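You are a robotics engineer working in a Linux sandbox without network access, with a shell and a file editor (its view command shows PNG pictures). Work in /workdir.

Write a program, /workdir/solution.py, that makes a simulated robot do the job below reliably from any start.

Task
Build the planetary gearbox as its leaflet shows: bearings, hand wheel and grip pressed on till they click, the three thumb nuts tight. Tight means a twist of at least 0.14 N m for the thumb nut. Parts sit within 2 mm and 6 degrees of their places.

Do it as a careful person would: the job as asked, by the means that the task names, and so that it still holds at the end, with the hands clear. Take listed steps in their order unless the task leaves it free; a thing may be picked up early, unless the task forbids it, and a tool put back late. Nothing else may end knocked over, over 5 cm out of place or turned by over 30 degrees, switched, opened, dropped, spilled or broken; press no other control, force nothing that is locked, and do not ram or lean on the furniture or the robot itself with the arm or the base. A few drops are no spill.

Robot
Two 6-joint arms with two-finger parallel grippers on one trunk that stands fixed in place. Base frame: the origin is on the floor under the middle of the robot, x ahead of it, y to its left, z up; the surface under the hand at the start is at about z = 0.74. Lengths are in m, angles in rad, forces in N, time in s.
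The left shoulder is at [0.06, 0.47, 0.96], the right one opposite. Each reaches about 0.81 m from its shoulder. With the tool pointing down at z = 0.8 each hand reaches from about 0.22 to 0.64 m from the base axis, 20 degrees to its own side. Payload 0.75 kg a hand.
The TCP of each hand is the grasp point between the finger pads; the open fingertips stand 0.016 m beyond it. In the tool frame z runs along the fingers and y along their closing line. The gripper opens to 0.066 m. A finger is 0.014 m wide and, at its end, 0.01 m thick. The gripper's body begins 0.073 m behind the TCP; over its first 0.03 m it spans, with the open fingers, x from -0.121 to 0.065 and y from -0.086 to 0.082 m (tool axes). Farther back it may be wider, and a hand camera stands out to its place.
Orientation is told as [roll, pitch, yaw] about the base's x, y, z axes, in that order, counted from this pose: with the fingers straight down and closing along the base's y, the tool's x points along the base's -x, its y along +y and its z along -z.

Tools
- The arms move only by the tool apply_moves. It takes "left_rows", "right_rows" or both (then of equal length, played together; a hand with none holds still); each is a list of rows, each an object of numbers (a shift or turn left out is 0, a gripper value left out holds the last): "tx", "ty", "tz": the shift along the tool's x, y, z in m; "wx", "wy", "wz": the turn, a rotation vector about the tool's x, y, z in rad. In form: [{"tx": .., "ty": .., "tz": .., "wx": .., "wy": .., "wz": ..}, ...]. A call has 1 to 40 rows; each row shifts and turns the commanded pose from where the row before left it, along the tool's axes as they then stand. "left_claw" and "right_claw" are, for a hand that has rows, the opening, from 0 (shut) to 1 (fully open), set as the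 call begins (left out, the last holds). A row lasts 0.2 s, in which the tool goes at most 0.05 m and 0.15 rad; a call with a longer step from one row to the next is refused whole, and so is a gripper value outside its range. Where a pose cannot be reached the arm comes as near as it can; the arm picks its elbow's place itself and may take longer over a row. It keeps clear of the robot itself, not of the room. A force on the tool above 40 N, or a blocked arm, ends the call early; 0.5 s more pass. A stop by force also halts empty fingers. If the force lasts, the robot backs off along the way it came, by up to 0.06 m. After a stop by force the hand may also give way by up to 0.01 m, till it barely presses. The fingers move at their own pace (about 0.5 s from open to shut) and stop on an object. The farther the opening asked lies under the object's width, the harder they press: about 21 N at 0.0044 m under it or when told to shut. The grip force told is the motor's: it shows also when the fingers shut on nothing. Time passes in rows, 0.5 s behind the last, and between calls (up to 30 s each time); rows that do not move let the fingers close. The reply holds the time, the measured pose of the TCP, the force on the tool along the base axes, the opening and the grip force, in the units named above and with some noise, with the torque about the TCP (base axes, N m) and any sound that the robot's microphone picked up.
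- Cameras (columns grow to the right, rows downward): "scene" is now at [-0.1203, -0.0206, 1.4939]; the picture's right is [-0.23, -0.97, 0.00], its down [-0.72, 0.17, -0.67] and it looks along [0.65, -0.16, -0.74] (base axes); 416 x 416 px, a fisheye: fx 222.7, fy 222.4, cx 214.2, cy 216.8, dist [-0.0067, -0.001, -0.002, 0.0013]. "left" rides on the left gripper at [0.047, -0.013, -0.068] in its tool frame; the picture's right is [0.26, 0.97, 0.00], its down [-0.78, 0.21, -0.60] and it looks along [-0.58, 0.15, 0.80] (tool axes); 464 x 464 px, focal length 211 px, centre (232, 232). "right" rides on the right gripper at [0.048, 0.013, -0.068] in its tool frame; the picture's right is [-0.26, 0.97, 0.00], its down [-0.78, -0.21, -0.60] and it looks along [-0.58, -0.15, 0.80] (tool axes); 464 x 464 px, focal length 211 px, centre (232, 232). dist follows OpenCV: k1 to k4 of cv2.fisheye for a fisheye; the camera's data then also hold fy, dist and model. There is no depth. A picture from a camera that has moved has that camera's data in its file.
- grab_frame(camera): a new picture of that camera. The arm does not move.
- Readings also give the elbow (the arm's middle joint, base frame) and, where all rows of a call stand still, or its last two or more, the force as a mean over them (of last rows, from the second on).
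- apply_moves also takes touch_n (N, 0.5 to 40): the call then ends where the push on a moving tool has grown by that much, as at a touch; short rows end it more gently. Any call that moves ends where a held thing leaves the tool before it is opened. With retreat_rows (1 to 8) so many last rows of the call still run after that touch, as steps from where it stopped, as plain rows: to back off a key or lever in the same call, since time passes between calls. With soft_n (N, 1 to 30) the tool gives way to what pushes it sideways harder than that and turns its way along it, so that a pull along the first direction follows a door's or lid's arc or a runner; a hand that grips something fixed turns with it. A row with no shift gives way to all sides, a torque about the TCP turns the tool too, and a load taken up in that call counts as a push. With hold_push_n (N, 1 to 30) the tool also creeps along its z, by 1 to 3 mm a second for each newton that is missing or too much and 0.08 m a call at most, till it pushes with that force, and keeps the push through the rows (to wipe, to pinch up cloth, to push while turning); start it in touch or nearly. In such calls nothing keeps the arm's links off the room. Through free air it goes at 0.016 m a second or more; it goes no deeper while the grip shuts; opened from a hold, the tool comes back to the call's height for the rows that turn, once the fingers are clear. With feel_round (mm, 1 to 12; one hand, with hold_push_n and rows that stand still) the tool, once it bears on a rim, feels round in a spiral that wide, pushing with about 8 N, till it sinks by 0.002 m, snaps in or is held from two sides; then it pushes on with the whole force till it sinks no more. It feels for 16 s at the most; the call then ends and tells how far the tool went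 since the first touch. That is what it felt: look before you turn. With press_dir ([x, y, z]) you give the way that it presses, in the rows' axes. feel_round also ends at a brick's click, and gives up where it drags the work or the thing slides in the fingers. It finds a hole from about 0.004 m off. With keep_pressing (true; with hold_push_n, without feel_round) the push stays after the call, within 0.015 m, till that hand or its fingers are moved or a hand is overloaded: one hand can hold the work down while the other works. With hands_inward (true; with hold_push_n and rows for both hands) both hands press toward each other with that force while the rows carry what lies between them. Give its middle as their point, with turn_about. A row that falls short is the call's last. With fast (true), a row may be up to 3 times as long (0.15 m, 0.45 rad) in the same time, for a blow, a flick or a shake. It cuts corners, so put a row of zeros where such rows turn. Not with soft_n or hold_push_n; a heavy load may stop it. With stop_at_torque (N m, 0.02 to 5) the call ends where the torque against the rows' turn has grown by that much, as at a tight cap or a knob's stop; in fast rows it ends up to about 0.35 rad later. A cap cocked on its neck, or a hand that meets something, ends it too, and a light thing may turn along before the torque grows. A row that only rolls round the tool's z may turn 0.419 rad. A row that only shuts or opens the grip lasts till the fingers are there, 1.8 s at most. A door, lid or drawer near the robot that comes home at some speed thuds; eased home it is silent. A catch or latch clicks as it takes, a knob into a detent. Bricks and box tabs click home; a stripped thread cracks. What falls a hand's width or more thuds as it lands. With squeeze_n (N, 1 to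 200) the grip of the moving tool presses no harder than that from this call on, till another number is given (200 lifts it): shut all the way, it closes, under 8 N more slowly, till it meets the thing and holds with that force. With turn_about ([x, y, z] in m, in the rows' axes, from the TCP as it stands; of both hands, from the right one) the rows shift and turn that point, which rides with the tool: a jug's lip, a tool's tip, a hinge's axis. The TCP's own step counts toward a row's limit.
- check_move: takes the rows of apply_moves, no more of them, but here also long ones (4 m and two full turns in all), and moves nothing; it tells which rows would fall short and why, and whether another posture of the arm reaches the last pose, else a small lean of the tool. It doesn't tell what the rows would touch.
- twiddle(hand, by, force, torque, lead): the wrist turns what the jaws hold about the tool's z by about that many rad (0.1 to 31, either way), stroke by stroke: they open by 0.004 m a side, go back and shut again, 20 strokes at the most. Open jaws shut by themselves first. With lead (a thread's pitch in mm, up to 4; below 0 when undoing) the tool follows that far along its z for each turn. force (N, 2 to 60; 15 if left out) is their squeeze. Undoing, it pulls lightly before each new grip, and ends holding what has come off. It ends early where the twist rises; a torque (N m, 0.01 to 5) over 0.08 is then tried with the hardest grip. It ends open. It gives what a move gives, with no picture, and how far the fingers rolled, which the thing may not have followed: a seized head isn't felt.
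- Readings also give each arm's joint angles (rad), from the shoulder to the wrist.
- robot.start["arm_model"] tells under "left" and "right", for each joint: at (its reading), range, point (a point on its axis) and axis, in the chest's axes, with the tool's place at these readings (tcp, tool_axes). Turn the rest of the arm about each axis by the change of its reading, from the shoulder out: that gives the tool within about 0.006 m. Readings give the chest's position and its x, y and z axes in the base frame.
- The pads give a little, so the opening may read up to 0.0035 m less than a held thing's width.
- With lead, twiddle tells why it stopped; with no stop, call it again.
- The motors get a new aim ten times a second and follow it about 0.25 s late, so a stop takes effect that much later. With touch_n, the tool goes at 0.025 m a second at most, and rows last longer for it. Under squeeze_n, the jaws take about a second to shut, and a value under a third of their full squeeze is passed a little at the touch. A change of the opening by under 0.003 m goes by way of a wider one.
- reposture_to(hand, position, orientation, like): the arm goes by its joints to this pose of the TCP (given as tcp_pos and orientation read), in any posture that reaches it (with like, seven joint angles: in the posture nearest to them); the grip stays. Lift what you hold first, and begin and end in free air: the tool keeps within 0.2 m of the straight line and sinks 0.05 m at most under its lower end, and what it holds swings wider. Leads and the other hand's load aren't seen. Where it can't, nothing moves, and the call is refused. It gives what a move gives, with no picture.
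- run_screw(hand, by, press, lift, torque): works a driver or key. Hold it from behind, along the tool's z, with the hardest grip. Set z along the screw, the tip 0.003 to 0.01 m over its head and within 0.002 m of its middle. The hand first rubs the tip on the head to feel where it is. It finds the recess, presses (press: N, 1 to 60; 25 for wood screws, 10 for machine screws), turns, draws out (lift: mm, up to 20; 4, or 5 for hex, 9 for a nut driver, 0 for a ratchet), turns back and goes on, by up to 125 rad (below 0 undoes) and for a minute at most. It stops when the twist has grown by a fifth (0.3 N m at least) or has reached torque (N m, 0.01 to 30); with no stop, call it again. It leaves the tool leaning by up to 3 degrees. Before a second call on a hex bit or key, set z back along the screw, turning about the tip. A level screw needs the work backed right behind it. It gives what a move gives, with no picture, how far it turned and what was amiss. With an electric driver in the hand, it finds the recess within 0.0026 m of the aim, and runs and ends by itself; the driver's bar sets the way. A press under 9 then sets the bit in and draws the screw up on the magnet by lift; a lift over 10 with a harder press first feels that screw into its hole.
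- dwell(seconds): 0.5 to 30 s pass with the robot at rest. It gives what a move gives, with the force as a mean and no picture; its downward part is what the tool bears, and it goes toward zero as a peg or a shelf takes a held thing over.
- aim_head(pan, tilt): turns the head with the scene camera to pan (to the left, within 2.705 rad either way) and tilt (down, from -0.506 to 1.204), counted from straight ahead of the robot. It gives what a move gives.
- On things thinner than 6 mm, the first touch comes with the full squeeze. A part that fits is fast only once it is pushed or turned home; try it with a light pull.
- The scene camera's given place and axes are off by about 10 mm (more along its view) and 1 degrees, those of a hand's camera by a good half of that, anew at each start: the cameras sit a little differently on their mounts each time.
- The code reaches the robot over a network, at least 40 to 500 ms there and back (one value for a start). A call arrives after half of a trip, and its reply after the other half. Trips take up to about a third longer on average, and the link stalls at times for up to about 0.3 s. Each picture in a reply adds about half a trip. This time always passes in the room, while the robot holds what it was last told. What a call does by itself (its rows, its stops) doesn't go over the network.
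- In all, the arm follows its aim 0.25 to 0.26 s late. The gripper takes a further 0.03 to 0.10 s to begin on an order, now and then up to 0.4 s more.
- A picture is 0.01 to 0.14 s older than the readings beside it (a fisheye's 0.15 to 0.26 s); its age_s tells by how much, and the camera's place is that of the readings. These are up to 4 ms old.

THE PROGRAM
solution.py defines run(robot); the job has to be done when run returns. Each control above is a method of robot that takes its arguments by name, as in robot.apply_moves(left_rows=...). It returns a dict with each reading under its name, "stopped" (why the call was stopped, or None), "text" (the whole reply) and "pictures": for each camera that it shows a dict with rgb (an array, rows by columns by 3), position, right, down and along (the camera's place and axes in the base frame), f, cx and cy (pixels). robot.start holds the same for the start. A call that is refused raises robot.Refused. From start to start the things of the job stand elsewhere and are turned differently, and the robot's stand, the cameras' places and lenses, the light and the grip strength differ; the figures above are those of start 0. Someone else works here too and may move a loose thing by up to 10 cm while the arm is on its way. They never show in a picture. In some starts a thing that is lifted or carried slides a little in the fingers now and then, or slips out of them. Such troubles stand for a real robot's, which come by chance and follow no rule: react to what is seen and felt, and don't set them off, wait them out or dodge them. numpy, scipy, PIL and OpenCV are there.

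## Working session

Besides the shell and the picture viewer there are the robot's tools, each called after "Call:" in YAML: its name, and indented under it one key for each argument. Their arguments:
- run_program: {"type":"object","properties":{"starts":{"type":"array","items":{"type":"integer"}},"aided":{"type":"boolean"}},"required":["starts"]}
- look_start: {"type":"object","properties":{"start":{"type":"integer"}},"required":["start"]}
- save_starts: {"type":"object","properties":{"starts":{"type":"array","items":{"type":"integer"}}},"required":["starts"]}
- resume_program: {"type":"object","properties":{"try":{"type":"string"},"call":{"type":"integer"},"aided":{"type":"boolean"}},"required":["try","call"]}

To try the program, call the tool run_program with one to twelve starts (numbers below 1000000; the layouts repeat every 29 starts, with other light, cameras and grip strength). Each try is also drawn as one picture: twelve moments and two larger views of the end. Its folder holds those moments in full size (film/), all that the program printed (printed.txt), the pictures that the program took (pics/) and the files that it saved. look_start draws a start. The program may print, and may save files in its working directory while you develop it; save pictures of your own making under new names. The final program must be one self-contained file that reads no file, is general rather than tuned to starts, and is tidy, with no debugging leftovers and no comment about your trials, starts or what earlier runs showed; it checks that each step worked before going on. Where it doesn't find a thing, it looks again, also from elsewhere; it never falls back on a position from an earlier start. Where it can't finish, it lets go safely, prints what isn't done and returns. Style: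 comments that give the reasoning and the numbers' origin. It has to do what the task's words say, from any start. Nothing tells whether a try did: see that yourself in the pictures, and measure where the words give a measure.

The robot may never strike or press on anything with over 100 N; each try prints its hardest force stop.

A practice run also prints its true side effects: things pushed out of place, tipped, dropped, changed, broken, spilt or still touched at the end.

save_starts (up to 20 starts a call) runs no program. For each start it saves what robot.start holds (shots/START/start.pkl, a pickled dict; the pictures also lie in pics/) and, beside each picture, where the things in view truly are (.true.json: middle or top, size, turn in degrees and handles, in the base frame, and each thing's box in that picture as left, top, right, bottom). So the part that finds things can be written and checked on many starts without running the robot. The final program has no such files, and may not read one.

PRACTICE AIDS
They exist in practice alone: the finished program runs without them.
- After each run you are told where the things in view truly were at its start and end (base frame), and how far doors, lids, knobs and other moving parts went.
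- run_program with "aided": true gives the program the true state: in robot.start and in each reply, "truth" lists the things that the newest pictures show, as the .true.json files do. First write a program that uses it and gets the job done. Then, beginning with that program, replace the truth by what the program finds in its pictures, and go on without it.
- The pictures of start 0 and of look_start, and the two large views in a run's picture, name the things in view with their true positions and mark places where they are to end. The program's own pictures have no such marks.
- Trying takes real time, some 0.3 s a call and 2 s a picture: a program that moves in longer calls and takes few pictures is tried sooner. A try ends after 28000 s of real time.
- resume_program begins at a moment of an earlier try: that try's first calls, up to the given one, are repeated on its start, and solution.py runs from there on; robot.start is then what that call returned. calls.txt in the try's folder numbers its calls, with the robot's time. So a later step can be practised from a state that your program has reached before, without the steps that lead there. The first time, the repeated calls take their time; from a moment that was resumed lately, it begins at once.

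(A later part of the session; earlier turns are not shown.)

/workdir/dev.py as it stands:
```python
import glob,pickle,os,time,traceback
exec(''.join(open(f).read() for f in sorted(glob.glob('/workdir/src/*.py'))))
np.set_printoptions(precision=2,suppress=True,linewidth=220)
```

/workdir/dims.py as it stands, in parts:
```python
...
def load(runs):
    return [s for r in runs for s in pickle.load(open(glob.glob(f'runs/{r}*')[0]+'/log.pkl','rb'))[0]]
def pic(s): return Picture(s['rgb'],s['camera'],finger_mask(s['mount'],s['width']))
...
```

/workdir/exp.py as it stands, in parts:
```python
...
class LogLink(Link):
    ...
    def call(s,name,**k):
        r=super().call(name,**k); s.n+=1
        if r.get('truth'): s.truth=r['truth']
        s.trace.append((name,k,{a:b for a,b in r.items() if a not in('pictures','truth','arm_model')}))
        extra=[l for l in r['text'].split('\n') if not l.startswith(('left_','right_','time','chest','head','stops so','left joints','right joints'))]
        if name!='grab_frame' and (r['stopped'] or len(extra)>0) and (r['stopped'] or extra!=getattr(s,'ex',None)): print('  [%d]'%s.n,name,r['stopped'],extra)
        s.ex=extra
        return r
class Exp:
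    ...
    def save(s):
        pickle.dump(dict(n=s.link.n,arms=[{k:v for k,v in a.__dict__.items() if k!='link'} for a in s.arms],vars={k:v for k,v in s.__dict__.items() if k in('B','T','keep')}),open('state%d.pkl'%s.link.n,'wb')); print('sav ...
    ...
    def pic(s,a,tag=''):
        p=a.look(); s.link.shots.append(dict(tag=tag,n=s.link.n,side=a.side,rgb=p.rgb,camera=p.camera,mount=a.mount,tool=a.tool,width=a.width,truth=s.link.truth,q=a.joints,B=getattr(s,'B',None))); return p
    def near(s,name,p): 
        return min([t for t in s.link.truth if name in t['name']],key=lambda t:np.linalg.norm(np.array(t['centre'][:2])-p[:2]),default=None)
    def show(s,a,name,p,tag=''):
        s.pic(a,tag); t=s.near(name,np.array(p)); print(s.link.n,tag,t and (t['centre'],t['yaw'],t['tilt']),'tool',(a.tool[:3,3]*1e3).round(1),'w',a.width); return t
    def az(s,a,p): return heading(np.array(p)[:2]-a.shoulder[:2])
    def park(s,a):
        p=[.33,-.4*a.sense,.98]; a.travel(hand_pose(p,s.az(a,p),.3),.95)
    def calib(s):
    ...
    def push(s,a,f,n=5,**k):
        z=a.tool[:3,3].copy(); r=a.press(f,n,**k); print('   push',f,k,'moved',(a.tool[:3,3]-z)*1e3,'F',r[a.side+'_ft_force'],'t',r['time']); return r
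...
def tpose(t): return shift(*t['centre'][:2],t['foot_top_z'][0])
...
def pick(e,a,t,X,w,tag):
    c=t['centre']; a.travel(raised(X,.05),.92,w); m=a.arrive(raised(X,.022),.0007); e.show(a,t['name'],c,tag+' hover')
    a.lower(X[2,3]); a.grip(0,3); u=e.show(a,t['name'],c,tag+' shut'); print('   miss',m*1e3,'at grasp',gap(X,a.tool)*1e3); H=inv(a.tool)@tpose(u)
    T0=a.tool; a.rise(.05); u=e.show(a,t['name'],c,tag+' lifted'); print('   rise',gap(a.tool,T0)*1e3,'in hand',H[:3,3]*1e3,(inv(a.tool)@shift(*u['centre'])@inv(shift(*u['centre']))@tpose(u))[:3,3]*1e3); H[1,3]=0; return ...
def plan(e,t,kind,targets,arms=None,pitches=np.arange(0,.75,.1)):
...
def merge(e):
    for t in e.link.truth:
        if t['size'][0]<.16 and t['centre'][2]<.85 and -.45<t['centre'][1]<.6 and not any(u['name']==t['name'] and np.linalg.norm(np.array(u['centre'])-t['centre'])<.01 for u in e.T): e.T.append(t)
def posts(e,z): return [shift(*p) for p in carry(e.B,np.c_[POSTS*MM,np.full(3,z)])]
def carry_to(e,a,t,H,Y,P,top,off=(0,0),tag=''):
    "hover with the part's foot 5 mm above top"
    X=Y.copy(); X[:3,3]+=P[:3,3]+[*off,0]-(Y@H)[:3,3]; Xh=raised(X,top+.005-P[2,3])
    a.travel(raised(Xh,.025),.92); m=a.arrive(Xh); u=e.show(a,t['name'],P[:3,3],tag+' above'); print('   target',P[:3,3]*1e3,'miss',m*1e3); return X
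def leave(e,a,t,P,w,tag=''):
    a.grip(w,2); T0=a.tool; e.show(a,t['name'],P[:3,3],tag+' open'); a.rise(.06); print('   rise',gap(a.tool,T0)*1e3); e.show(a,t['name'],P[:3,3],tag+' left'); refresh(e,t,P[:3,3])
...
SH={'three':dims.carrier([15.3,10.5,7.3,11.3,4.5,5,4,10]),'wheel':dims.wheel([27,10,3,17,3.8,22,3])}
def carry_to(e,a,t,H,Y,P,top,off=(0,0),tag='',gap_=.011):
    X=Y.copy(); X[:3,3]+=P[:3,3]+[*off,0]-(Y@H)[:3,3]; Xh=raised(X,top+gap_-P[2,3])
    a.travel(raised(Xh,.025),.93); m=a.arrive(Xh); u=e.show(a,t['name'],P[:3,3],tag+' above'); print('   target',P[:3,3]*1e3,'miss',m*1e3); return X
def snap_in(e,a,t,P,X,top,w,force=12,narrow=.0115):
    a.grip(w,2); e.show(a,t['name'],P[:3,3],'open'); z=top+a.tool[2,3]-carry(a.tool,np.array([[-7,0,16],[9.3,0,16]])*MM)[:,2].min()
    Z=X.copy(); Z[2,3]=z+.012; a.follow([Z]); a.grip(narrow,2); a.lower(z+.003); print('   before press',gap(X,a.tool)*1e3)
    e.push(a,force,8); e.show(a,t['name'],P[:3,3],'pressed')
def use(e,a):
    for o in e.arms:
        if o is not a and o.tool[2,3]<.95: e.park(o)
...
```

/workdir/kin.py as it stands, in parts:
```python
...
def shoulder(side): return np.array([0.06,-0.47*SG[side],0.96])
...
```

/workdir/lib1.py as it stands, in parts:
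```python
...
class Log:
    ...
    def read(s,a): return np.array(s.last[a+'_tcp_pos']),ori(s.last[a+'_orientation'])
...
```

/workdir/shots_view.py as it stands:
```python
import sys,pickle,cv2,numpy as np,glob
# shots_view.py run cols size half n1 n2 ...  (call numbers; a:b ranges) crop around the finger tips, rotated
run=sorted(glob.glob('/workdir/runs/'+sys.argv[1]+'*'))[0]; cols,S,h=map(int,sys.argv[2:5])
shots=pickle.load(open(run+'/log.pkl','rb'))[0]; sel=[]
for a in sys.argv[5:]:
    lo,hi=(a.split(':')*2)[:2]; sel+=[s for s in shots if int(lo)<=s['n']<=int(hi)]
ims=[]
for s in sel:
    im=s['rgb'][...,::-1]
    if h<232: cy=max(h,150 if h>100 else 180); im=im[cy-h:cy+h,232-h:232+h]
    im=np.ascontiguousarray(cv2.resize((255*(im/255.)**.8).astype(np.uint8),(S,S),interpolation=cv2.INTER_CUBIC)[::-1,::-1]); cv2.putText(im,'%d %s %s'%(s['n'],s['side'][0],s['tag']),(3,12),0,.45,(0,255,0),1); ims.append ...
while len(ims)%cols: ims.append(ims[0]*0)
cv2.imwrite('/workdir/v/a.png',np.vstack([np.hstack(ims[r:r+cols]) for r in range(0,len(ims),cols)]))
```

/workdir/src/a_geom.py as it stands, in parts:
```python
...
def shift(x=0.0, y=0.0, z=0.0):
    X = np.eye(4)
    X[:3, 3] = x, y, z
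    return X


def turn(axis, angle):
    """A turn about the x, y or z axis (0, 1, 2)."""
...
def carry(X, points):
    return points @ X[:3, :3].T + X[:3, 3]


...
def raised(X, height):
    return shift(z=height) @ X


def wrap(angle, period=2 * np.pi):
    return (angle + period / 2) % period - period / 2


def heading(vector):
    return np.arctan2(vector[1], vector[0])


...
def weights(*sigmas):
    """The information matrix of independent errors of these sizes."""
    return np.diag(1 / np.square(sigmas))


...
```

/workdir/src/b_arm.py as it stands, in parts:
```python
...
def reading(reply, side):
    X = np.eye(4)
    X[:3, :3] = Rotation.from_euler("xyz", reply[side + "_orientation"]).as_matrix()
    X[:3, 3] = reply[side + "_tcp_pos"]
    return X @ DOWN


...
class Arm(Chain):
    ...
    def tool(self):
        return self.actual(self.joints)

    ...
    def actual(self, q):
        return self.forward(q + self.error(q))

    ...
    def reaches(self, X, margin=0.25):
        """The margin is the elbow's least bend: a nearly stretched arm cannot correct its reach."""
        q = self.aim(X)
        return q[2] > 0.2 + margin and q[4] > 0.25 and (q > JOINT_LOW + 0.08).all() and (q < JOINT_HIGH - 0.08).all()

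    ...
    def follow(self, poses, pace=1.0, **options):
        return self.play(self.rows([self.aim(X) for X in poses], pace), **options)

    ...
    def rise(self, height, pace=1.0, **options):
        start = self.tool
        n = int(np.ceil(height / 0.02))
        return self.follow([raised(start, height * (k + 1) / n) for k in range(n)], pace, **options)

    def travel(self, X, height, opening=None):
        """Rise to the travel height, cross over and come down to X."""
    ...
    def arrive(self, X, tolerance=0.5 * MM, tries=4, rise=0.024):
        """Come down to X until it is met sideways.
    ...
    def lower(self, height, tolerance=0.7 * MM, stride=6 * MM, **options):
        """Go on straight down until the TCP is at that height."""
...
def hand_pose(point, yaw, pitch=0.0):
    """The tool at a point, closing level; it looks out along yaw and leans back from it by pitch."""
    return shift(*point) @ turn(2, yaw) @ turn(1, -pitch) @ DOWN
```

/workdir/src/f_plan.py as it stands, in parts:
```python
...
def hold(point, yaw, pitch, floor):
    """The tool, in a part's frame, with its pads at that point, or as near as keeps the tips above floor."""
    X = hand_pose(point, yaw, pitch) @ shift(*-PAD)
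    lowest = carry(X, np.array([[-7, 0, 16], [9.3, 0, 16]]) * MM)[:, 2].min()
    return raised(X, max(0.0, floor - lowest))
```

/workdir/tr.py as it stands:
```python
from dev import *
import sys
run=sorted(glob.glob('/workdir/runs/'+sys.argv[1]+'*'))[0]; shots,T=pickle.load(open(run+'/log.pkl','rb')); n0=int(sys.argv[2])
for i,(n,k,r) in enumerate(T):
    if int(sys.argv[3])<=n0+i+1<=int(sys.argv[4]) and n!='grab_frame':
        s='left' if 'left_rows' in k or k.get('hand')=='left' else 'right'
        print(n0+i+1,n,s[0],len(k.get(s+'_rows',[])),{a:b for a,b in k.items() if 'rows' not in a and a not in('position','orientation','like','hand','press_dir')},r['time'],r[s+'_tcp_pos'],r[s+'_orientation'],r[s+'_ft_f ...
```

```bash
cd /workdir && cat > solution.py <<'E'
import sys; sys.path.insert(0,'/workdir')
from exp import *
@guard
def run(robot,box):
    e=Exp(robot,'/workdir/runs/013_start0/state185.pkl'); box.append(e)
    print(robot.start.keys()); print([(t['name'][:6],t['centre'],t['tilt']) for t in robot.start['truth'] if t['name'][:3] in('sun','pla')])
    a=e.L; print(a.tool[:3,3], a.actual(a.goal)[:3,3], a.command[:3,3],reading(e.link.reply,'left')[:3,3],a.width)
    e.show(a,'sun',[.337,.11,.79],'start')
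    a.rise(.05); e.show(a,'sun',[.337,.11,.79],'rise')
E
cat runs/014_start0/solution.py; python3 tr.py 014 185 186 191
```

```text
import sys; sys.path.insert(0,'/workdir')
from exp import *
@guard
def run(robot,box):
    e=Exp(robot,'/workdir/runs/013_start0/state185.pkl'); box.append(e)
    free=posts(e,.019); last=e.L
    for k,t in enumerate(sorted([t for t in e.T if 'bearing' in t['name']],key=lambda t:-t['centre'][1])[:3]):
        a,X,Y,P,w=plan(e,t,'bearing',[raised(f,.007) for f in free]); P=raised(P,-.007); free=[f for f in free if np.linalg.norm(f-P)>.001]
        if a is not last: e.park(last)
        last=a; H=pick(e,a,t,X,w,'bearing'); X=carry_to(e,a,t,H,Y,P,.809,tag='bearing'); a.lower(X[2,3]+.032); e.show(a,'bearing',P[:3,3],'on post')
        e.push(a,3,12); e.show(a,'bearing',P[:3,3],'pushed'); a.grip(.028,2); e.show(a,'bearing',P[:3,3],'open')
        a.rise(.012); a.grip(.011,2); e.show(a,'bearing',P[:3,3],'narrow')
        for f in [(5,10,15,20,25),(10,20,30),(20,30)][k]:
            e.push(a,f,8); e.show(a,'bearing',P[:3,3],'pressed')
        leave(e,a,t,P,.02,'bearing'); e.save()
    a=e.L; t=[t for t in e.T if t['name']=='ring gear'][0]
    if a is not last: e.park(last)
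    ang=e.az(a,t['centre'])+np.pi/2; G=shift(y=.061)@hold([0,0,.008],0,0,.002); X=tpose(t)@turn(2,e.az(a,t['centre']))@G
    H=pick(e,a,t,X,.03,'ring'); H=inv(a.tool)@tpose(e.near('ring gear',np.array(t['centre']))); print(H[:3,3]); e.save()
    P=raised(shift(*e.B[:3,3]),.012); yaws=heading(e.B[:,0])+np.pi/3+np.arange(3)*2*np.pi/3-np.pi/2; yaw=min(yaws,key=lambda y:abs(wrap(y-e.az(a,P[:3,3])))); Y=P@turn(2,yaw)@G
    X=carry_to(e,a,t,H,Y,P,.78,tag='ring'); e.push(a,3,10); e.show(a,'ring gear',P[:3,3],'pushed'); e.push(a,4,10); e.show(a,'ring gear',P[:3,3],'pushed'); leave(e,a,t,P,.025,'ring'); e.save()
186 apply_moves l 8 {'left_claw': 0.5151515151515151} 341.6 [0.404, -0.0365, 0.9117] [0.039, -0.215, -0.462] [-13.2, 23.0, -3.1] 0.0335 []
187 reposture_to l 0 {} 342.7 [0.4041, -0.038, 0.9079] [0.04, -0.217, -0.459] [7.2, -10.1, 4.9] 0.0335 []
188 apply_moves l 5 {} 344.6 [0.4012, -0.037, 0.811] [0.035, -0.215, -0.471] [3.5, -4.2, 4.9] 0.0335 []
189 apply_moves l 10 {} 347.6 [0.4028, -0.0354, 0.7825] [0.039, -0.215, -0.48] [2.0, -4.5, 4.1] 0.0335 []
190 apply_moves l 11 {} 350.7 [0.4042, -0.0396, 0.7943] [0.021, -0.236, -0.473] [3.1, -6.7, 4.6] 0.0335 []
```

Call:
resume_program:
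  try: "013_start0"
  call: 185
  aided: true

```text
start 0: the program ran to its end; ended at 342 s after 3 calls; force stops 0; side effects: none; picture: runs/016_start0/film.png
truly, at the start (base frame, m): gearbox base middle [0.337, 0.11, 0.778], turned -1.0 degrees; sun gear middle [0.359, 0.411, 0.782], turned -165.0 degrees; planet gear middle [0.498, -0.356, 0.747], turned -103.0 degrees; planet gear middle [0.317, -0.112, 0.755], turned 61.0 degrees; planet gear middle [0.32, -0.041, 0.755], turned 6.0 degrees; ring gear middle [0.488, 0.398, 0.755], turned 21.0 degrees; three-armed carrier middle [0.536, 0.051, 0.753], turned 113.0 degrees; spacer middle [0.395, 0.252, 0.756], turned 24.0 degrees; spacer middle [0.494, -0.198, 0.756], turned 85.0 degrees; spacer middle [0.532, -0.127, 0.756], turned -100.0 degrees; spacer middle [0.439, -0.023, 0.756], turned 71.0 degrees; ball bearing middle [0.405, -0.034, 0.758], turned -89.0 degrees; ball bearing middle [0.405, -0.09, 0.758], turned -89.0 degrees; ball bearing middle [0.406, -0.146, 0.758], turned -89.0 degrees; ball bearing middle [0.407, -0.202, 0.758], turned -89.0 degrees; thumb nut middle [0.442, 0.256, 0.755], turned 124.0 degrees
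truly, at the end (base frame, m): gearbox base middle [0.337, 0.11, 0.778], turned -1.0 degrees; sun gear middle [0.319, 0.108, 0.798], turned 165.0 degrees; planet gear middle [0.304, 0.091, 0.779], turned -65.0 degrees; planet gear middle [0.339, 0.149, 0.767], turned 60.0 degrees; planet gear middle [0.371, 0.091, 0.767], turned 18.0 degrees; ring gear middle [0.488, 0.398, 0.755], turned 21.0 degrees; three-armed carrier middle [0.536, 0.051, 0.753], turned 113.0 degrees; spacer middle [0.395, 0.252, 0.756], turned 24.0 degrees; spacer middle [0.494, -0.198, 0.756], turned 85.0 degrees; spacer middle [0.532, -0.127, 0.756], turned -100.0 degrees; spacer middle [0.439, -0.023, 0.756], turned 71.0 degrees; ball bearing middle [0.405, -0.034, 0.758], turned -89.0 degrees; ball bearing middle [0.406, -0.09, 0.758], turned -89.0 degrees; ball bearing middle [0.406, -0.146, 0.758], turned -89.0 degrees; ball bearing middle [0.407, -0.202, 0.758], turned -89.0 degrees; thumb nut middle [0.442, 0.256, 0.755], turned 124.0 degrees
```

```bash
cd /workdir && cat runs/016_start0/out.txt; python3 - <<'E'
import pickle,glob
shots,T=pickle.load(open(glob.glob(f'runs/013*')[0]+'/log.pkl','rb'))
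for i,(n,k,r) in enumerate(T):
    if n!='grab_frame' and i>60: pass
print(len(T))
E
python3 shots_view.py 016 2 464 232 186:190
```

```text
dict_keys(['stopped', 'text', 'time', 'left_tcp_pos', 'left_orientation', 'left_ft_force', 'left_ft_torque', 'left_grip_width', 'left_grip_force', 'left_joint angles', 'left_elbow', 'right_tcp_pos', 'right_orientation', 'right_ft_force', 'right_ft_torque', 'right_grip_width', 'right_grip_force', 'right_joint angles', 'right_elbow', 'chest position', 'chest axes', 'head pan, tilt', 'taken', 'truth', 'pictures', 'arm_model'])
[('sun ge', [0.319, 0.108, 0.798], 20), ('planet', [0.304, 0.091, 0.779], 19), ('planet', [0.339, 0.149, 0.767], 0), ('planet', [0.371, 0.091, 0.767], 0)]
[0.37 0.09 0.83] [0.37 0.09 0.84] [0.38 0.08 0.85] [0.37 0.09 0.83] 0.0499
186 start ([0.319, 0.108, 0.798], 165.0, 20) tool [370.2  92.9 829.6] w 0.0499
188 rise ([0.319, 0.108, 0.798], 165.0, 20) tool [368.9  96.5 874.1] w 0.0499
185
```

View /workdir/v/a.png

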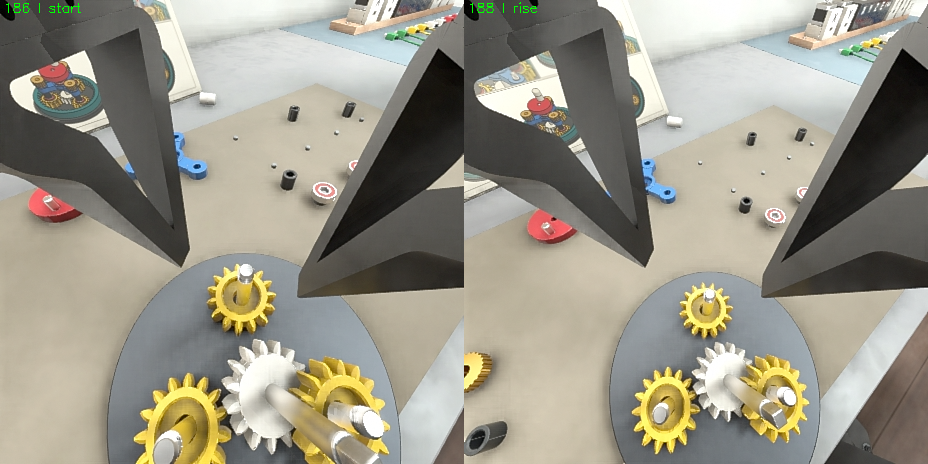

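```bash
cd /workdir && cat mock0.py && python3 - <<'E'
import pickle,glob,json,numpy as np
for k in range(20):
    T=[]
    for f in glob.glob(f'shots/{k}/pics/*.true.json'):
        d=json.load(open(f)); d=d if isinstance(d,list) else d.get('things',d)
        for t in d:
            if not any(u['name']==t['name'] and u['centre']==t['centre'] for u in T): T.append(t)
    from collections import Counter
    c=Counter(t['name'] for t in T)
    print(k,[c[n] for n in('gearbox base','sun gear','planet gear','ball bearing','ring gear','spacer','three-armed carrier','thumb nut','hand wheel','crank grip')],[(t['name'][:6],t['tilt']) for t in T if t['tilt']>3 and 'leafl' not in t['name'] and -.45<t['centre'][1]])
print(T[0])
E
```

```text
import pickle,sys,runpy,os,numpy as np
from kin import *
class Refused(Exception): pass
class Mock:
    Refused=Refused
    def __init__(s,k):
        s.start=pickle.load(open(f'/workdir/shots/{k}/start.pkl','rb')); s.t=0
        import json; s.start['truth']=json.load(open(f'/workdir/shots/{k}/pics/000_scene.true.json'))['things']
        s.X={a:[np.array(s.start[a+'_tcp_pos']),R0] for a in SG}; s.n=0
    def rep(s):
        r=dict(s.start); r['time']=s.t; s.n+=1
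        for a in SG:
            r[a+'_tcp_pos']=list(s.X[a][0]); r[a+'_orientation']=list(Rot.from_matrix(s.X[a][1]@R0).as_euler('xyz'))
        return r
    def apply_moves(s,**k):
        for a in SG:
            rows=k.get(a+'_rows',[]); assert len(rows)<=40
            for r in rows:
                t=np.array([r.get(x,0) for x in('tx','ty','tz')]); w=np.array([r.get(x,0) for x in('wx','wy','wz')]); m=3 if k.get('fast') else 1
                assert np.linalg.norm(t)<=.05*m and (np.linalg.norm(w)<=.15*m or (not t.any() and not w[:2].any() and abs(w[2])<.419)),(t,w)
                p,R=s.X[a]; s.X[a]=[p+R@t,R@Rot.from_rotvec(w).as_matrix()]; s.t+=.2
                assert ik(a,*s.X[a]) is not None,s.X[a]
        s.t+=.7; return s.rep()
    def __getattr__(s,n):
        def f(**k): s.t+=k.get('seconds',.5); return s.rep()
        return f
if __name__=='__main__':
    k=sys.argv[1]; os.makedirs(f'/tmp/m_start{k}',exist_ok=True); os.chdir(f'/tmp/m_start{k}'); m=Mock(int(k))
    runpy.run_path('/workdir/solution.py')['run'](m); print('mock ok',m.t,m.n)
0 [1, 1, 3, 4, 1, 4, 1, 1, 0, 0] []
1 [1, 1, 3, 4, 1, 3, 1, 2, 0, 0] [('planet', 14), ('planet', 20)]
2 [1, 1, 3, 4, 1, 3, 1, 2, 0, 0] [('sun ge', 17)]
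3 [1, 1, 3, 4, 1, 3, 1, 2, 0, 0] [('sun ge', 20), ('planet', 22), ('planet', 16)]
4 [1, 1, 3, 4, 1, 4, 1, 1, 0, 0] [('planet', 16), ('planet', 23), ('spacer', 90)]
5 [1, 1, 3, 4, 1, 3, 1, 2, 0, 0] [('planet', 20), ('spacer', 90)]
6 [1, 1, 3, 4, 1, 3, 1, 2, 0, 0] [('planet', 17), ('planet', 17), ('planet', 20)]
7 [1, 1, 3, 4, 1, 4, 1, 1, 0, 0] [('planet', 15)]
8 [1, 1, 3, 4, 1, 4, 1, 1, 0, 0] [('planet', 15), ('planet', 15)]
9 [1, 1, 3, 4, 1, 4, 1, 1, 0, 0] [('planet', 18), ('spacer', 90)]
10 [1, 1, 3, 4, 1, 4, 1, 1, 0, 0] [('sun ge', 23), ('planet', 17)]
11 [1, 1, 3, 4, 1, 4, 1, 1, 0, 0] [('sun ge', 21)]
12 [1, 1, 3, 4, 1, 4, 1, 1, 0, 0] [('sun ge', 19), ('planet', 17)]
13 [1, 1, 3, 4, 1, 4, 1, 1, 0, 0] [('planet', 21)]
14 [1, 1, 3, 4, 1, 4, 1, 1, 0, 0] [('thumb ', 90)]
15 [1, 1, 3, 4, 1, 3, 1, 2, 0, 0] [('planet', 23), ('thumb ', 10)]
16 [1, 1, 3, 4, 1, 3, 1, 2, 0, 0] [('sun ge', 20)]
17 [1, 1, 3, 4, 1, 4, 1, 1, 0, 0] [('spacer', 90)]
18 [1, 1, 3, 4, 1, 4, 1, 1, 0, 0] [('planet', 16)]
19 [1, 1, 3, 4, 1, 4, 1, 1, 0, 0] [('planet', 22)]
{'name': 'gearbox base', 'centre': [0.435, 0.055, 0.778], 'size': [0.15, 0.15, 0.061], 'yaw': -90.0, 'tilt': 0, 'foot_top_z': [0.748, 0.809], 'box': [176, 253, 212, 284]}
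```

```bash
cd /workdir && cat > solution.py <<'E'
import sys; sys.path.insert(0,'/workdir')
from exp import *
VAR=int(os.getcwd().split('start')[-1])//29
def view(a,p,d,dp=0,dy=0):
    for pitch in np.arange(dp,1,.05):
        X=hand_pose([0,0,0],heading(np.array(p[:2])-a.shoulder[:2])+dy,pitch); ray=np.array([0,-.48,1]); ray/=np.linalg.norm(ray)
        X[:3,3]=np.array(p)-carry(X@a.mount,ray*d)
        if a.reaches(X,.35): return X
def servo(e,a,t,H,Y,P,top,tag,centre=lambda u:np.array(u['centre'][:2])):
    X=carry_to(e,a,t,H,Y,P,top,tag=tag)
    for k in range(2):
        u=e.near(t['name'],P[:3,3]); b=e.near('gearbox base',P[:3,3]); d=P[:2,3]-centre(u)+(np.array(b['centre'][:2])-e.B[:2,3] if b else 0)
        if np.linalg.norm(d)<.0012 or np.linalg.norm(d)>.01: break
        X[:2,3]=a.tool[:2,3]+d; a.arrive(raised(X,top+.011-P[2,3])); e.show(a,t['name'],P[:3,3],tag+' again')
    return X
def of(e,name): return [t for t in e.T if t['name']==name and not t.get('done')]
def put(e,t,kind,free,top,low,w_open,force=4,lift=0):
    a,X,Y,P,w=plan(e,t,kind,[raised(f,lift) for f in free]); P=raised(P,-lift); use(e,a)
    free[:]=[f for f in free if np.linalg.norm(f-P)>.001]
    H=pick(e,a,t,X,w,kind); X=servo(e,a,t,H,Y,P,top,kind); a.lower(X[2,3]+top-P[2,3]+.002); e.push(a,3,5); e.show(a,t['name'],P[:3,3],'on post')
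    if low: a.lower(X[2,3]+low)
    t['done']=1; return a,X,P
def bearing(e,t,free,top):
    a,X,P=put(e,t,'bearing',free,top,.011,0,lift=.007); e.show(a,'bearing',P[:3,3],'down')
    snap_in(e,a,t,P,X,P[2,3]+.0095,.028,10); leave(e,a,t,P,.02,'bearing'); e.save()
def spacer(e,t,free,top):
    a,X,P=put(e,t,'spacer',free,top,.004,0); e.push(a,3,4); leave(e,a,t,P,.022,'spacer'); e.save()
@guard
def run(robot,box):
    e=Exp(robot); box.append(e); e.calib()
    for a,ys in((e.L,(.42,.15)),(e.R,(-.08,-.32))):
        for x,y in((.36,ys[0]),(.58,ys[0]),(.58,ys[1]),(.36,ys[1])):
            a.follow([view(a,[x,y,.75],.28)]); e.pic(a,'survey'); merge(e)
        e.park(a)
    print([(t['name'][:8],t['centre']) for t in e.T]); mid=lambda z:[raised(shift(*e.B[:3,3]),z)]
    t=of(e,'sun gear')[0]; a,X,P=put(e,t,'sun',mid(.012),.768,0,0); e.push(a,4,5); leave(e,a,t,P,.02,'sun')
    free=posts(e,.012)
    for t in sorted(of(e,'planet gear'),key=lambda t:t['centre'][1]):
        a,X,P=put(e,t,'planet',free,.809,.016,0); e.push(a,4,8); leave(e,a,t,P,.05,'planet')
    e.save(); free=posts(e,.019)
    for t in sorted(of(e,'ball bearing'),key=lambda t:t['centre'][1])[:3]: bearing(e,t,free,.809)
    a=e.L; t=of(e,'ring gear')[0]; use(e,a)
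    G=shift(y=.061)@hold([0,0,.008],0,0,.002); X=tpose(t)@turn(2,e.az(a,t['centre']))@G
    H=pick(e,a,t,X,.03,'ring'); H=inv(a.tool)@tpose(e.near('ring gear',np.array(t['centre'])))
    P=mid(.012)[0]; yaws=heading(e.B[:,0])+np.pi/3+np.arange(3)*2*np.pi/3-np.pi/2; yaw=min(yaws,key=lambda y:abs(wrap(y-e.az(a,P[:3,3])))); Y=P@turn(2,yaw)@G
    X=servo(e,a,t,H,Y,P,.774,'ring'); a.lower(X[2,3]+.016); e.push(a,3,10); e.show(a,'ring gear',P[:3,3],'pushed'); leave(e,a,t,P,.025,'ring'); e.save()
    free=posts(e,.0275)
    for t in sorted(of(e,'spacer'),key=lambda t:t['centre'][1])[:3]: spacer(e,t,free,.809)
    # carrier, by an arm
    a=e.L; use(e,a); t=of(e,'three-armed carrier')[0]; C=tpose(t)@turn(2,np.radians(t['yaw']+90))@shift(x=-.0094)
    a.travel(view(a,C[:3,3],.15),.93,.066); f=e.pic(a,'carrier').fit(SH['three'],C,weights(.005,.005,.05,.003,.003,.001)); print('carrier fit',gap(f.pose,C)*1e3,f.share); C=f.pose; P=raised(e.B,.0435); out=[]
    for pitch in(.1,.2,.3,.4,.5):
        for flip in(0,np.pi):
            G=hold([.022,0,.006],flip,pitch,.002)
            for i in range(3):
                for j in range(3):
                    X,Y=C@turn(2,i*2*np.pi/3)@G,P@turn(2,j*2*np.pi/3)@G
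                    if all(a.reaches(raised(Z,h),.3) for Z in(X,Y) for h in(0,.06)): out.append((pitch+.1*abs(a.aim(X)[5])+.1*abs(a.aim(Y)[5])+.3*(flip==0),X,Y,C@turn(2,i*2*np.pi/3),P@turn(2,j*2*np.pi/3),flip,pitch))
    _,X,Y,C,P,flip,pitch=min(out,key=lambda o:o[0]); print('carrier',flip,pitch,a.aim(X),a.aim(Y))
    pick(e,a,t,X,.03,'carrier'); f=e.pic(a,'carrier held').fit(SH['three'],a.tool@inv(X)@C,weights(.05,.05,.03,.002,.002,.002)); H=inv(a.tool)@f.pose; print('in hand',gap(H,inv(X)@C)*1e3,f.share)
    Y=P@inv(H); X=carry_to(e,a,t,H,Y,P,.828,tag='carrier'); a.lower(X[2,3]+.8095-P[2,3]+.008); e.show(a,'three',P[:3,3],'over posts'); a.lower(X[2,3]+.8095-P[2,3]+.002); e.push(a,4,10); e.show(a,'three',P[:3,3],'pushed'); e.push(a,4,5); leave(e,a,t,P,.024,'carrier'); t['done']=1; t['foot_top_z']=[.79,.8015]; e.save()
    bearing(e,of(e,'ball bearing')[0],mid(.0465),.828)
    free=posts(e,.0535)
    for k,t in enumerate(sorted(of(e,'thumb nut'),key=lambda t:t['centre'][1])):
        PAD[0]=0; a,X,Y,P,w=plan(e,t,'nut',free,pitches=[0]); PAD[0]=.003; use(e,a); free=[f for f in free if f is not P]
        H=pick(e,a,t,X,w,'nut'); X=servo(e,a,t,H,Y,P,.809,'nut'); a.lower(X[2,3]+.809-P[2,3]+.002); e.push(a,3,5); e.show(a,'nut',P[:3,3],'on post')
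        for n in range(5):
            r=a.act('twiddle',hand=a.side,by=[12.,31.,31.][k],force=15,torque=[.2,.3,.17][VAR%3],lead=1.25); print('twiddle',r['time'],r['stopped'],[l for l in r['text'].split('\n') if not l.startswith(('left','right','time','chest','head','stops so'))]); u=e.show(a,'nut',P[:3,3],'twiddled'); print('   base',e.near('gearbox base',P[:3,3]))
            if r['stopped'] or u['centre'][2]<.8092: break
        leave(e,a,t,P,.034,'nut'); t['done']=1; e.save()
    spacer(e,of(e,'spacer')[0],mid(.0545),.828)
    t=of(e,'hand wheel')[0]; a=e.L; use(e,a); a.travel(view(a,t['centre'],.13),.93,.066); e.pic(a,'wheel'); a.follow([view(a,t['centre'],.13,.3,.5)]); e.pic(a,'wheel')
    a.travel(view(a,[*e.B[:2,3],.828],.11),.93); e.pic(a,'top'); print(e.near('sun',e.B[:3,3])); e.save()
E
python3 - <<'E'
import re
s=open('/workdir/mock0.py').read()
print('ok')
E
python3 -c "import ast;ast.parse(open('/workdir/solution.py').read())"; python3 mock0.py 0; tail -12 /tmp/m_start0/out.txt | cut -c1-250
```

```text
ok
mock ok 713.3000000000156 509
   rise [-32.99 -25.38  -0.     3.35  -4.36  81.42]
509 spacer left ([0.395, 0.252, 0.756], 24.0, 0) tool [342.2 103.2 907.1] w 0.0661
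saved 509 t 713.3000000000156
Traceback (most recent call last):
  File "/workdir/exp.py", line 60, in run
    try: f(robot,box)
         ~^^^^^^^^^^^
  File "/workdir/solution.py", line 72, in run
    t=of(e,'hand wheel')[0]; a=e.L; use(e,a); a.travel(view(a,t['centre'],.13),.93,.066); e.pic(a,'wheel'); a.follow([view(a,t['centre'],.13,.3,.5)]); e.pic(a,'wheel')
      ~~~~~~~~~~~~~~~~~~^^^
IndexError: list index out of range
```

```bash
cd /workdir && python3 - <<'E'
s=open('solution.py').read()
i=s.index("    t=of(e,'hand wheel')[0]")
s=s[:i]+'''    t=of(e,'hand wheel')[0]; a=e.L; use(e,a); a.travel(view(a,t['centre'],.13),.93,.066); e.pic(a,'wheel'); a.follow([view(a,t['centre'],.13,.3,.5)]); p=e.pic(a,'wheel')
    F=[p.fit(SH['wheel'],tpose(t)@turn(2,np.radians(t['yaw'])+k*np.pi/2),weights(.005,.005,.05,.003,.003,.001)) for k in range(4)]; print('wheel',[f.share for f in F]); W=max(F,key=lambda f:f.share).pose
    a.travel(view(a,[*e.B[:2,3],.828],.11),.93); e.pic(a,'top'); u=e.near('sun',e.B[:3,3]); print(u); e.save(); out=[]
    for pitch in(0,.1,.2,.3):
        for i in range(2):
            for j in range(4):
                G=hold([0,0,.006],i*np.pi,pitch,.002); P=raised(shift(*e.B[:3,3]),.0705)@turn(2,np.radians(u['yaw'])+j*np.pi/2); X,Y=W@G,P@G
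                if all(a.reaches(raised(Z,h),.3) for Z in(X,Y) for h in(0,.06)): out.append((pitch+.1*abs(a.aim(X)[5])+.1*abs(a.aim(Y)[5]),X,Y,P))
    _,X,Y,P=min(out,key=lambda o:o[0]); H=pick(e,a,t,X,.066,'wheel'); X=servo(e,a,t,H,Y,P,.828,'wheel'); a.lower(X[2,3]+.828-P[2,3]+.002)
    for f in(3,6,10,15,20):
        r=e.push(a,f,6); e.show(a,'wheel',P[:3,3],'pushed'); print(e.near('sun',e.B[:3,3]))
        if 'heard' in r['text']: break
    leave(e,a,t,P,.066,'wheel'); e.save(); a.travel(view(a,[*e.B[:2,3],.828],.12,.4),.93); e.pic(a,'top')
'''
open('solution.py','w').write(s)
import pickle,glob
T=[]
for r in('013','014','015'):
    for s in pickle.load(open(glob.glob(f'runs/{r}*')[0]+'/log.pkl','rb'))[0]:
        for t in s['truth']:
            if t['name'] in('thumb nut','hand wheel','gearbox kit board') and (t['name'],t['centre']) not in T: T.append((t['name'],t['centre']))
print(T)
E
```

```text
[('thumb nut', [0.442, 0.256, 0.755]), ('thumb nut', [0.302, 0.425, 0.755]), ('thumb nut', [0.299, 0.274, 0.755]), ('hand wheel', [0.551, 0.164, 0.759]), ('gearbox kit board', [0.434, 0.091, 0.749]), ('thumb nut', [0.299, 0.275, 0.755]), ('thumb nut', [0.302, 0.424, 0.755]), ('thumb nut', [0.303, 0.425, 0.755]), ('hand wheel', [0.551, 0.165, 0.759]), ('thumb nut', [0.443, 0.257, 0.755]), ('hand wheel', [0.552, 0.165, 0.759]), ('gearbox kit board', [0.434, 0.092, 0.749]), ('thumb nut', [0.3, 0.275, 0.755])]
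```

Call:
run_program:
  starts: [0,29,58]
  aided: true

```text
start 0: the program ran to its end; ended at 614 s after 350 calls; force stops 0; side effects: none; picture: runs/017_start0/film.png
truly, at the start (base frame, m): gearbox base middle [0.337, 0.11, 0.778], turned -1.0 degrees; sun gear middle [0.359, 0.411, 0.782], turned -165.0 degrees; planet gear middle [0.498, -0.356, 0.747], turned -103.0 degrees; planet gear middle [0.317, -0.112, 0.755], turned 61.0 degrees; planet gear middle [0.32, -0.041, 0.755], turned 6.0 degrees; ring gear middle [0.488, 0.398, 0.755], turned 21.0 degrees; three-armed carrier middle [0.536, 0.051, 0.753], turned 113.0 degrees; spacer middle [0.395, 0.252, 0.756], turned 24.0 degrees; spacer middle [0.494, -0.198, 0.756], turned 85.0 degrees; spacer middle [0.532, -0.127, 0.756], turned -100.0 degrees; spacer middle [0.439, -0.023, 0.756], turned 71.0 degrees; ball bearing middle [0.405, -0.034, 0.758], turned -89.0 degrees; ball bearing middle [0.405, -0.09, 0.758], turned -89.0 degrees; ball bearing middle [0.406, -0.146, 0.758], turned -89.0 degrees; ball bearing middle [0.407, -0.202, 0.758], turned -89.0 degrees; thumb nut middle [0.442, 0.256, 0.755], turned 124.0 degrees
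truly, at the end (base frame, m): gearbox base middle [0.338, 0.11, 0.778], turned -1.0 degrees; sun gear middle [0.338, 0.11, 0.794], turned 141.0 degrees; planet gear middle [0.305, 0.092, 0.767], turned -60.0 degrees; planet gear middle [0.338, 0.148, 0.767], turned 64.0 degrees; planet gear middle [0.371, 0.092, 0.767], turned 15.0 degrees; ring gear middle [0.34, 0.109, 0.778], turned -26.0 degrees; three-armed carrier middle [0.536, 0.052, 0.753], turned 113.0 degrees; spacer middle [0.395, 0.252, 0.756], turned 24.0 degrees; spacer middle [0.494, -0.198, 0.756], turned 85.0 degrees; spacer middle [0.532, -0.127, 0.756], turned -100.0 degrees; spacer middle [0.439, -0.023, 0.756], turned 71.0 degrees; ball bearing middle [0.338, 0.148, 0.772], turned -94.0 degrees; ball bearing middle [0.388, 0.131, 0.763], turned 11.0 degrees; ball bearing middle [0.318, 0.098, 0.777], turned -14.0 degrees; thumb nut middle [0.442, 0.256, 0.755], turned 124.0 degrees; thumb nut middle [0.302, 0.425, 0.755], turned -122.0 degrees

start 29: the program ran to its end; ended at 663 s after 381 calls; force stops 0; side effects: none; picture: runs/017_start29/film.png
truly, at the start (base frame, m): gearbox base middle [0.337, 0.11, 0.778], turned -1.0 degrees; sun gear middle [0.359, 0.411, 0.782], turned -165.0 degrees; planet gear middle [0.498, -0.356, 0.747], turned -103.0 degrees; planet gear middle [0.317, -0.112, 0.755], turned 61.0 degrees; planet gear middle [0.32, -0.041, 0.755], turned 6.0 degrees; ring gear middle [0.488, 0.398, 0.755], turned 21.0 degrees; three-armed carrier middle [0.536, 0.051, 0.753], turned 113.0 degrees; spacer middle [0.395, 0.252, 0.756], turned 24.0 degrees; spacer middle [0.494, -0.198, 0.756], turned 85.0 degrees; spacer middle [0.532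, -0.127, 0.756], turned -100.0 degrees; spacer middle [0.439, -0.023, 0.756], turned 71.0 degrees; ball bearing middle [0.405, -0.034, 0.758], turned -89.0 degrees; ball bearing middle [0.405, -0.09, 0.758], turned -89.0 degrees; ball bearing middle [0.406, -0.146, 0.758], turned -89.0 degrees; ball bearing middle [0.407, -0.202, 0.758], turned -89.0 degrees; thumb nut middle [0.442, 0.256, 0.755], turned 124.0 degrees
truly, at the end (base frame, m): gearbox base middle [0.338, 0.11, 0.778], turned -1.0 degrees; sun gear middle [0.338, 0.11, 0.794], turned 141.0 degrees; planet gear middle [0.305, 0.092, 0.767], turned -60.0 degrees; planet gear middle [0.338, 0.148, 0.767], turned 61.0 degrees; planet gear middle [0.37, 0.091, 0.767], turned 16.0 degrees; ring gear middle [0.338, 0.106, 0.775], turned -24.0 degrees; three-armed carrier middle [0.536, 0.052, 0.753], turned 113.0 degrees; spacer middle [0.395, 0.252, 0.756], turned 24.0 degrees; spacer middle [0.305, 0.092, 0.783], turned 76.0 degrees; spacer middle [0.532, -0.127, 0.756], turned -100.0 degrees; spacer middle [0.439, -0.023, 0.756], turned 71.0 degrees; ball bearing middle [0.405, -0.034, 0.758], turned -89.0 degrees; ball bearing middle [0.338, 0.148, 0.772], turned -97.0 degrees; ball bearing middle [0.37, 0.091, 0.772], turned -43.0 degrees; ball bearing middle [0.305, 0.092, 0.772], turned -89.0 degrees; thumb nut middle [0.442, 0.256, 0.755], turned 124.0 degrees

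start 58: the program ran to its end; ended at 514 s after 347 calls; force stops 0; side effects: none; picture: runs/017_start58/film.png
truly, at the start (base frame, m): gearbox base middle [0.337, 0.11, 0.778], turned -1.0 degrees; sun gear middle [0.359, 0.411, 0.782], turned -165.0 degrees; planet gear middle [0.498, -0.356, 0.747], turned -103.0 degrees; planet gear middle [0.317, -0.112, 0.755], turned 61.0 degrees; planet gear middle [0.32, -0.041, 0.755], turned 6.0 degrees; ring gear middle [0.488, 0.398, 0.755], turned 21.0 degrees; three-armed carrier middle [0.536, 0.052, 0.753], turned 113.0 degrees; spacer middle [0.395, 0.252, 0.756], turned 24.0 degrees; spacer middle [0.494, -0.198, 0.756], turned 85.0 degrees; spacer middle [0.532, -0.127, 0.756], turned -100.0 degrees; spacer middle [0.439, -0.023, 0.756], turned 71.0 degrees; ball bearing middle [0.405, -0.034, 0.758], turned -89.0 degrees; ball bearing middle [0.405, -0.09, 0.758], turned -89.0 degrees; ball bearing middle [0.406, -0.146, 0.758], turned -89.0 degrees; ball bearing middle [0.407, -0.202, 0.758], turned -89.0 degrees; thumb nut middle [0.442, 0.256, 0.755], turned 124.0 degrees
truly, at the end (base frame, m): gearbox base middle [0.338, 0.11, 0.778], turned -1.0 degrees; sun gear middle [0.337, 0.11, 0.794], turned 139.0 degrees; planet gear middle [0.305, 0.092, 0.767], turned -60.0 degrees; planet gear middle [0.338, 0.148, 0.767], turned 63.0 degrees; planet gear middle [0.37, 0.091, 0.767], turned 18.0 degrees; ring gear middle [0.34, 0.109, 0.775], turned -26.0 degrees; three-armed carrier middle [0.536, 0.052, 0.753], turned 113.0 degrees; spacer middle [0.395, 0.252, 0.756], turned 24.0 degrees; spacer middle [0.494, -0.198, 0.756], turned 85.0 degrees; spacer middle [0.532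, -0.127, 0.756], turned -100.0 degrees; ball bearing middle [0.338, 0.147, 0.772], turned -115.0 degrees; ball bearing middle [0.37, 0.091, 0.772], turned -40.0 degrees; ball bearing middle [0.305, 0.092, 0.772], turned -90.0 degrees; thumb nut middle [0.442, 0.256, 0.755], turned 124.0 degrees; thumb nut middle [0.302, 0.425, 0.755], turned -122.0 degrees; thumb nut middle [0.299, 0.275, 0.755], turned -89.0 degrees
```

```bash
cd /workdir && grep -v "^   rise\|^   miss\|hover\|lifted\| shut" runs/017_start29/out.txt | cut -c1-170 | sed -n '6,200p' | tail -62
```

```text
plan bearing right pitch 0.30000000000000004 0.0059999999999999975 0.0006056597895267553
257 bearing above ([0.369, 0.09, 0.825], -43.0, 0) tool [368.4  89.  837.3] w 0.0206
   target [369.24  90.86 767.  ] miss [-2.31 -2.33 -1.02  0.87  0.15 -1.94]
   push 3 {} moved [  0.43   0.31 -12.5 ] F [2.9, 3.8, 4.9] t 451.7
261 on post ([0.369, 0.091, 0.802], -43.0, 0) tool [369.1  89.1 813.3] w 0.0206
264 down ([0.369, 0.09, 0.782], -43.0, 0) tool [369.3  88.8 793.7] w 0.0206
266 open ([0.37, 0.091, 0.776], -44.0, 5) tool [369.3  88.6 793. ] w 0.0286
   before press [ -1.59  -4.55  -0.06   1.52   1.35 -11.86]
  [270] apply_moves None ['heard: snap']
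   push 10 {} moved [ 2.18  3.24 -1.59] F [-7.7, -14.4, 14.0] t 465.1
271 pressed ([0.37, 0.091, 0.772], -42.0, 0) tool [369.9  91.  792.6] w 0.0112
273 bearing open ([0.37, 0.091, 0.772], -42.0, 0) tool [370.3  91.1 792.8] w 0.0205
275 bearing left ([0.37, 0.091, 0.772], -42.0, 0) tool [369.2  90.1 847.3] w 0.0205
saved 275 t 470.0
plan bearing left pitch 0.4 0.0059999999999999975 0.005400000000000002
295 bearing above ([0.338, 0.148, 0.822], -98.0, 1) tool [336.4 150.3 838.3] w 0.0209
   target [337.41 147.48 767.  ] miss [ 0.45 -4.94  4.89 -0.15 -0.21 -0.38]
   push 3 {} moved [ 0.03 -0.32 -5.06] F [1.3, -1.6, 6.8] t 515.3
298 on post ([0.338, 0.148, 0.809], -98.0, 1) tool [336.7 150.4 824.5] w 0.0209
301 down ([0.338, 0.148, 0.78], -98.0, 1) tool [336.8 150.6 795.7] w 0.0209
303 open ([0.338, 0.148, 0.773], -96.0, 0) tool [336.8 150.8 795.4] w 0.0279
   before press [  4.48  -1.32   2.01  -0.95  -0.37 -12.37]
  [307] apply_moves None ['heard: snap']
   push 10 {} moved [ 2.42 -1.86 -4.59] F [-0.8, 1.9, 11.5] t 528.2
308 pressed ([0.338, 0.147, 0.772], -97.0, 0) tool [339.6 148.6 792.7] w 0.0121
310 bearing open ([0.338, 0.147, 0.772], -97.0, 0) tool [339.6 148.5 793.4] w 0.0198
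312 bearing left ([0.338, 0.148, 0.772], -97.0, 0) tool [339.7 148.7 849.9] w 0.0198
saved 312 t 533.2
332 ring above ([0.337, 0.112, 0.795], -25.0, 1) tool [388.4 142.7 804.4] w 0.0129
   target [336.98 109.98 760.  ] miss [-1.67  0.14  0.03  0.02  0.24 -0.61]
337 ring again ([0.338, 0.109, 0.794], -25.0, 1) tool [389.3 140.1 804. ] w 0.0129
   push 3 {} moved [ 0.36 -0.06 -4.3 ] F [1.7, -1.6, 8.4] t 589.6
340 pushed ([0.339, 0.109, 0.782], -25.0, 1) tool [389.8 140.6 790.6] w 0.0129
342 ring open ([0.338, 0.106, 0.775], -24.0, 7) tool [390.3 141.1 789.3] w 0.0249
344 ring left ([0.338, 0.106, 0.775], -24.0, 7) tool [391.3 140.8 851.3] w 0.0249
saved 344 t 593.7
plan spacer right pitch 0.2 0.0059999999999999975 0.0005275870651032784
366 spacer above ([0.306, 0.093, 0.83], 71.0, 0) tool [304.8  92.2 839.3] w 0.0126
   target [304.29  91.61 775.5 ] miss [ 0.17  1.07 -0.42 -0.53 -0.63 -1.35]
368 spacer again ([0.305, 0.09, 0.828], 71.0, 1) tool [304.3  90.4 839.8] w 0.0126
371 spacer again ([0.307, 0.092, 0.828], 71.0, 1) tool [305.   92.  837.7] w 0.0126
   push 3 {} moved [-0.64  1.21 -3.3 ] F [-1.4, -0.2, 10.1] t 651.6
374 on post ([0.306, 0.092, 0.816], 71.0, 1) tool [304.4  92.2 825.3] w 0.0126
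   push 3 {} moved [-0.27 -0.51  0.39] F [-8.5, -20.9, 4.6] t 657.5
379 spacer open ([0.305, 0.092, 0.783], 76.0, 0) tool [307.   92.5 793.9] w 0.0217
381 spacer left ([0.305, 0.092, 0.783], 76.0, 0) tool [307.2  92.1 854.4] w 0.0217
saved 381 t 662.2
Traceback (most recent call last):
  File "/workdir/exp.py", line 60, in run
    try: f(robot,box)
         ~^^^^^^^^^^^
  File "solution.py", line 48, in run
    for t in sorted(of(e,'spacer'),key=lambda t:t['centre'][1])[:3]: spacer(e,t,free,.809)
                                                                     ~~~~~~^^^^^^^^^^^^^^^
  File "solution.py", line 27, in spacer
    a,X,P=put(e,t,'spacer',free,top,.004,0); e.push(a,3,4); leave(e,a,t,P,.022,'spacer'); e.save()
          ~~~^^^^^^^^^^^^^^^^^^^^^^^^^^^^^^
  File "solution.py", line 18, in put
    a,X,Y,P,w=plan(e,t,kind,[raised(f,lift) for f in free]); P=raised(P,-lift); use(e,a)
    ^^^^^^^^^
TypeError: cannot unpack non-iterable NoneType object
```

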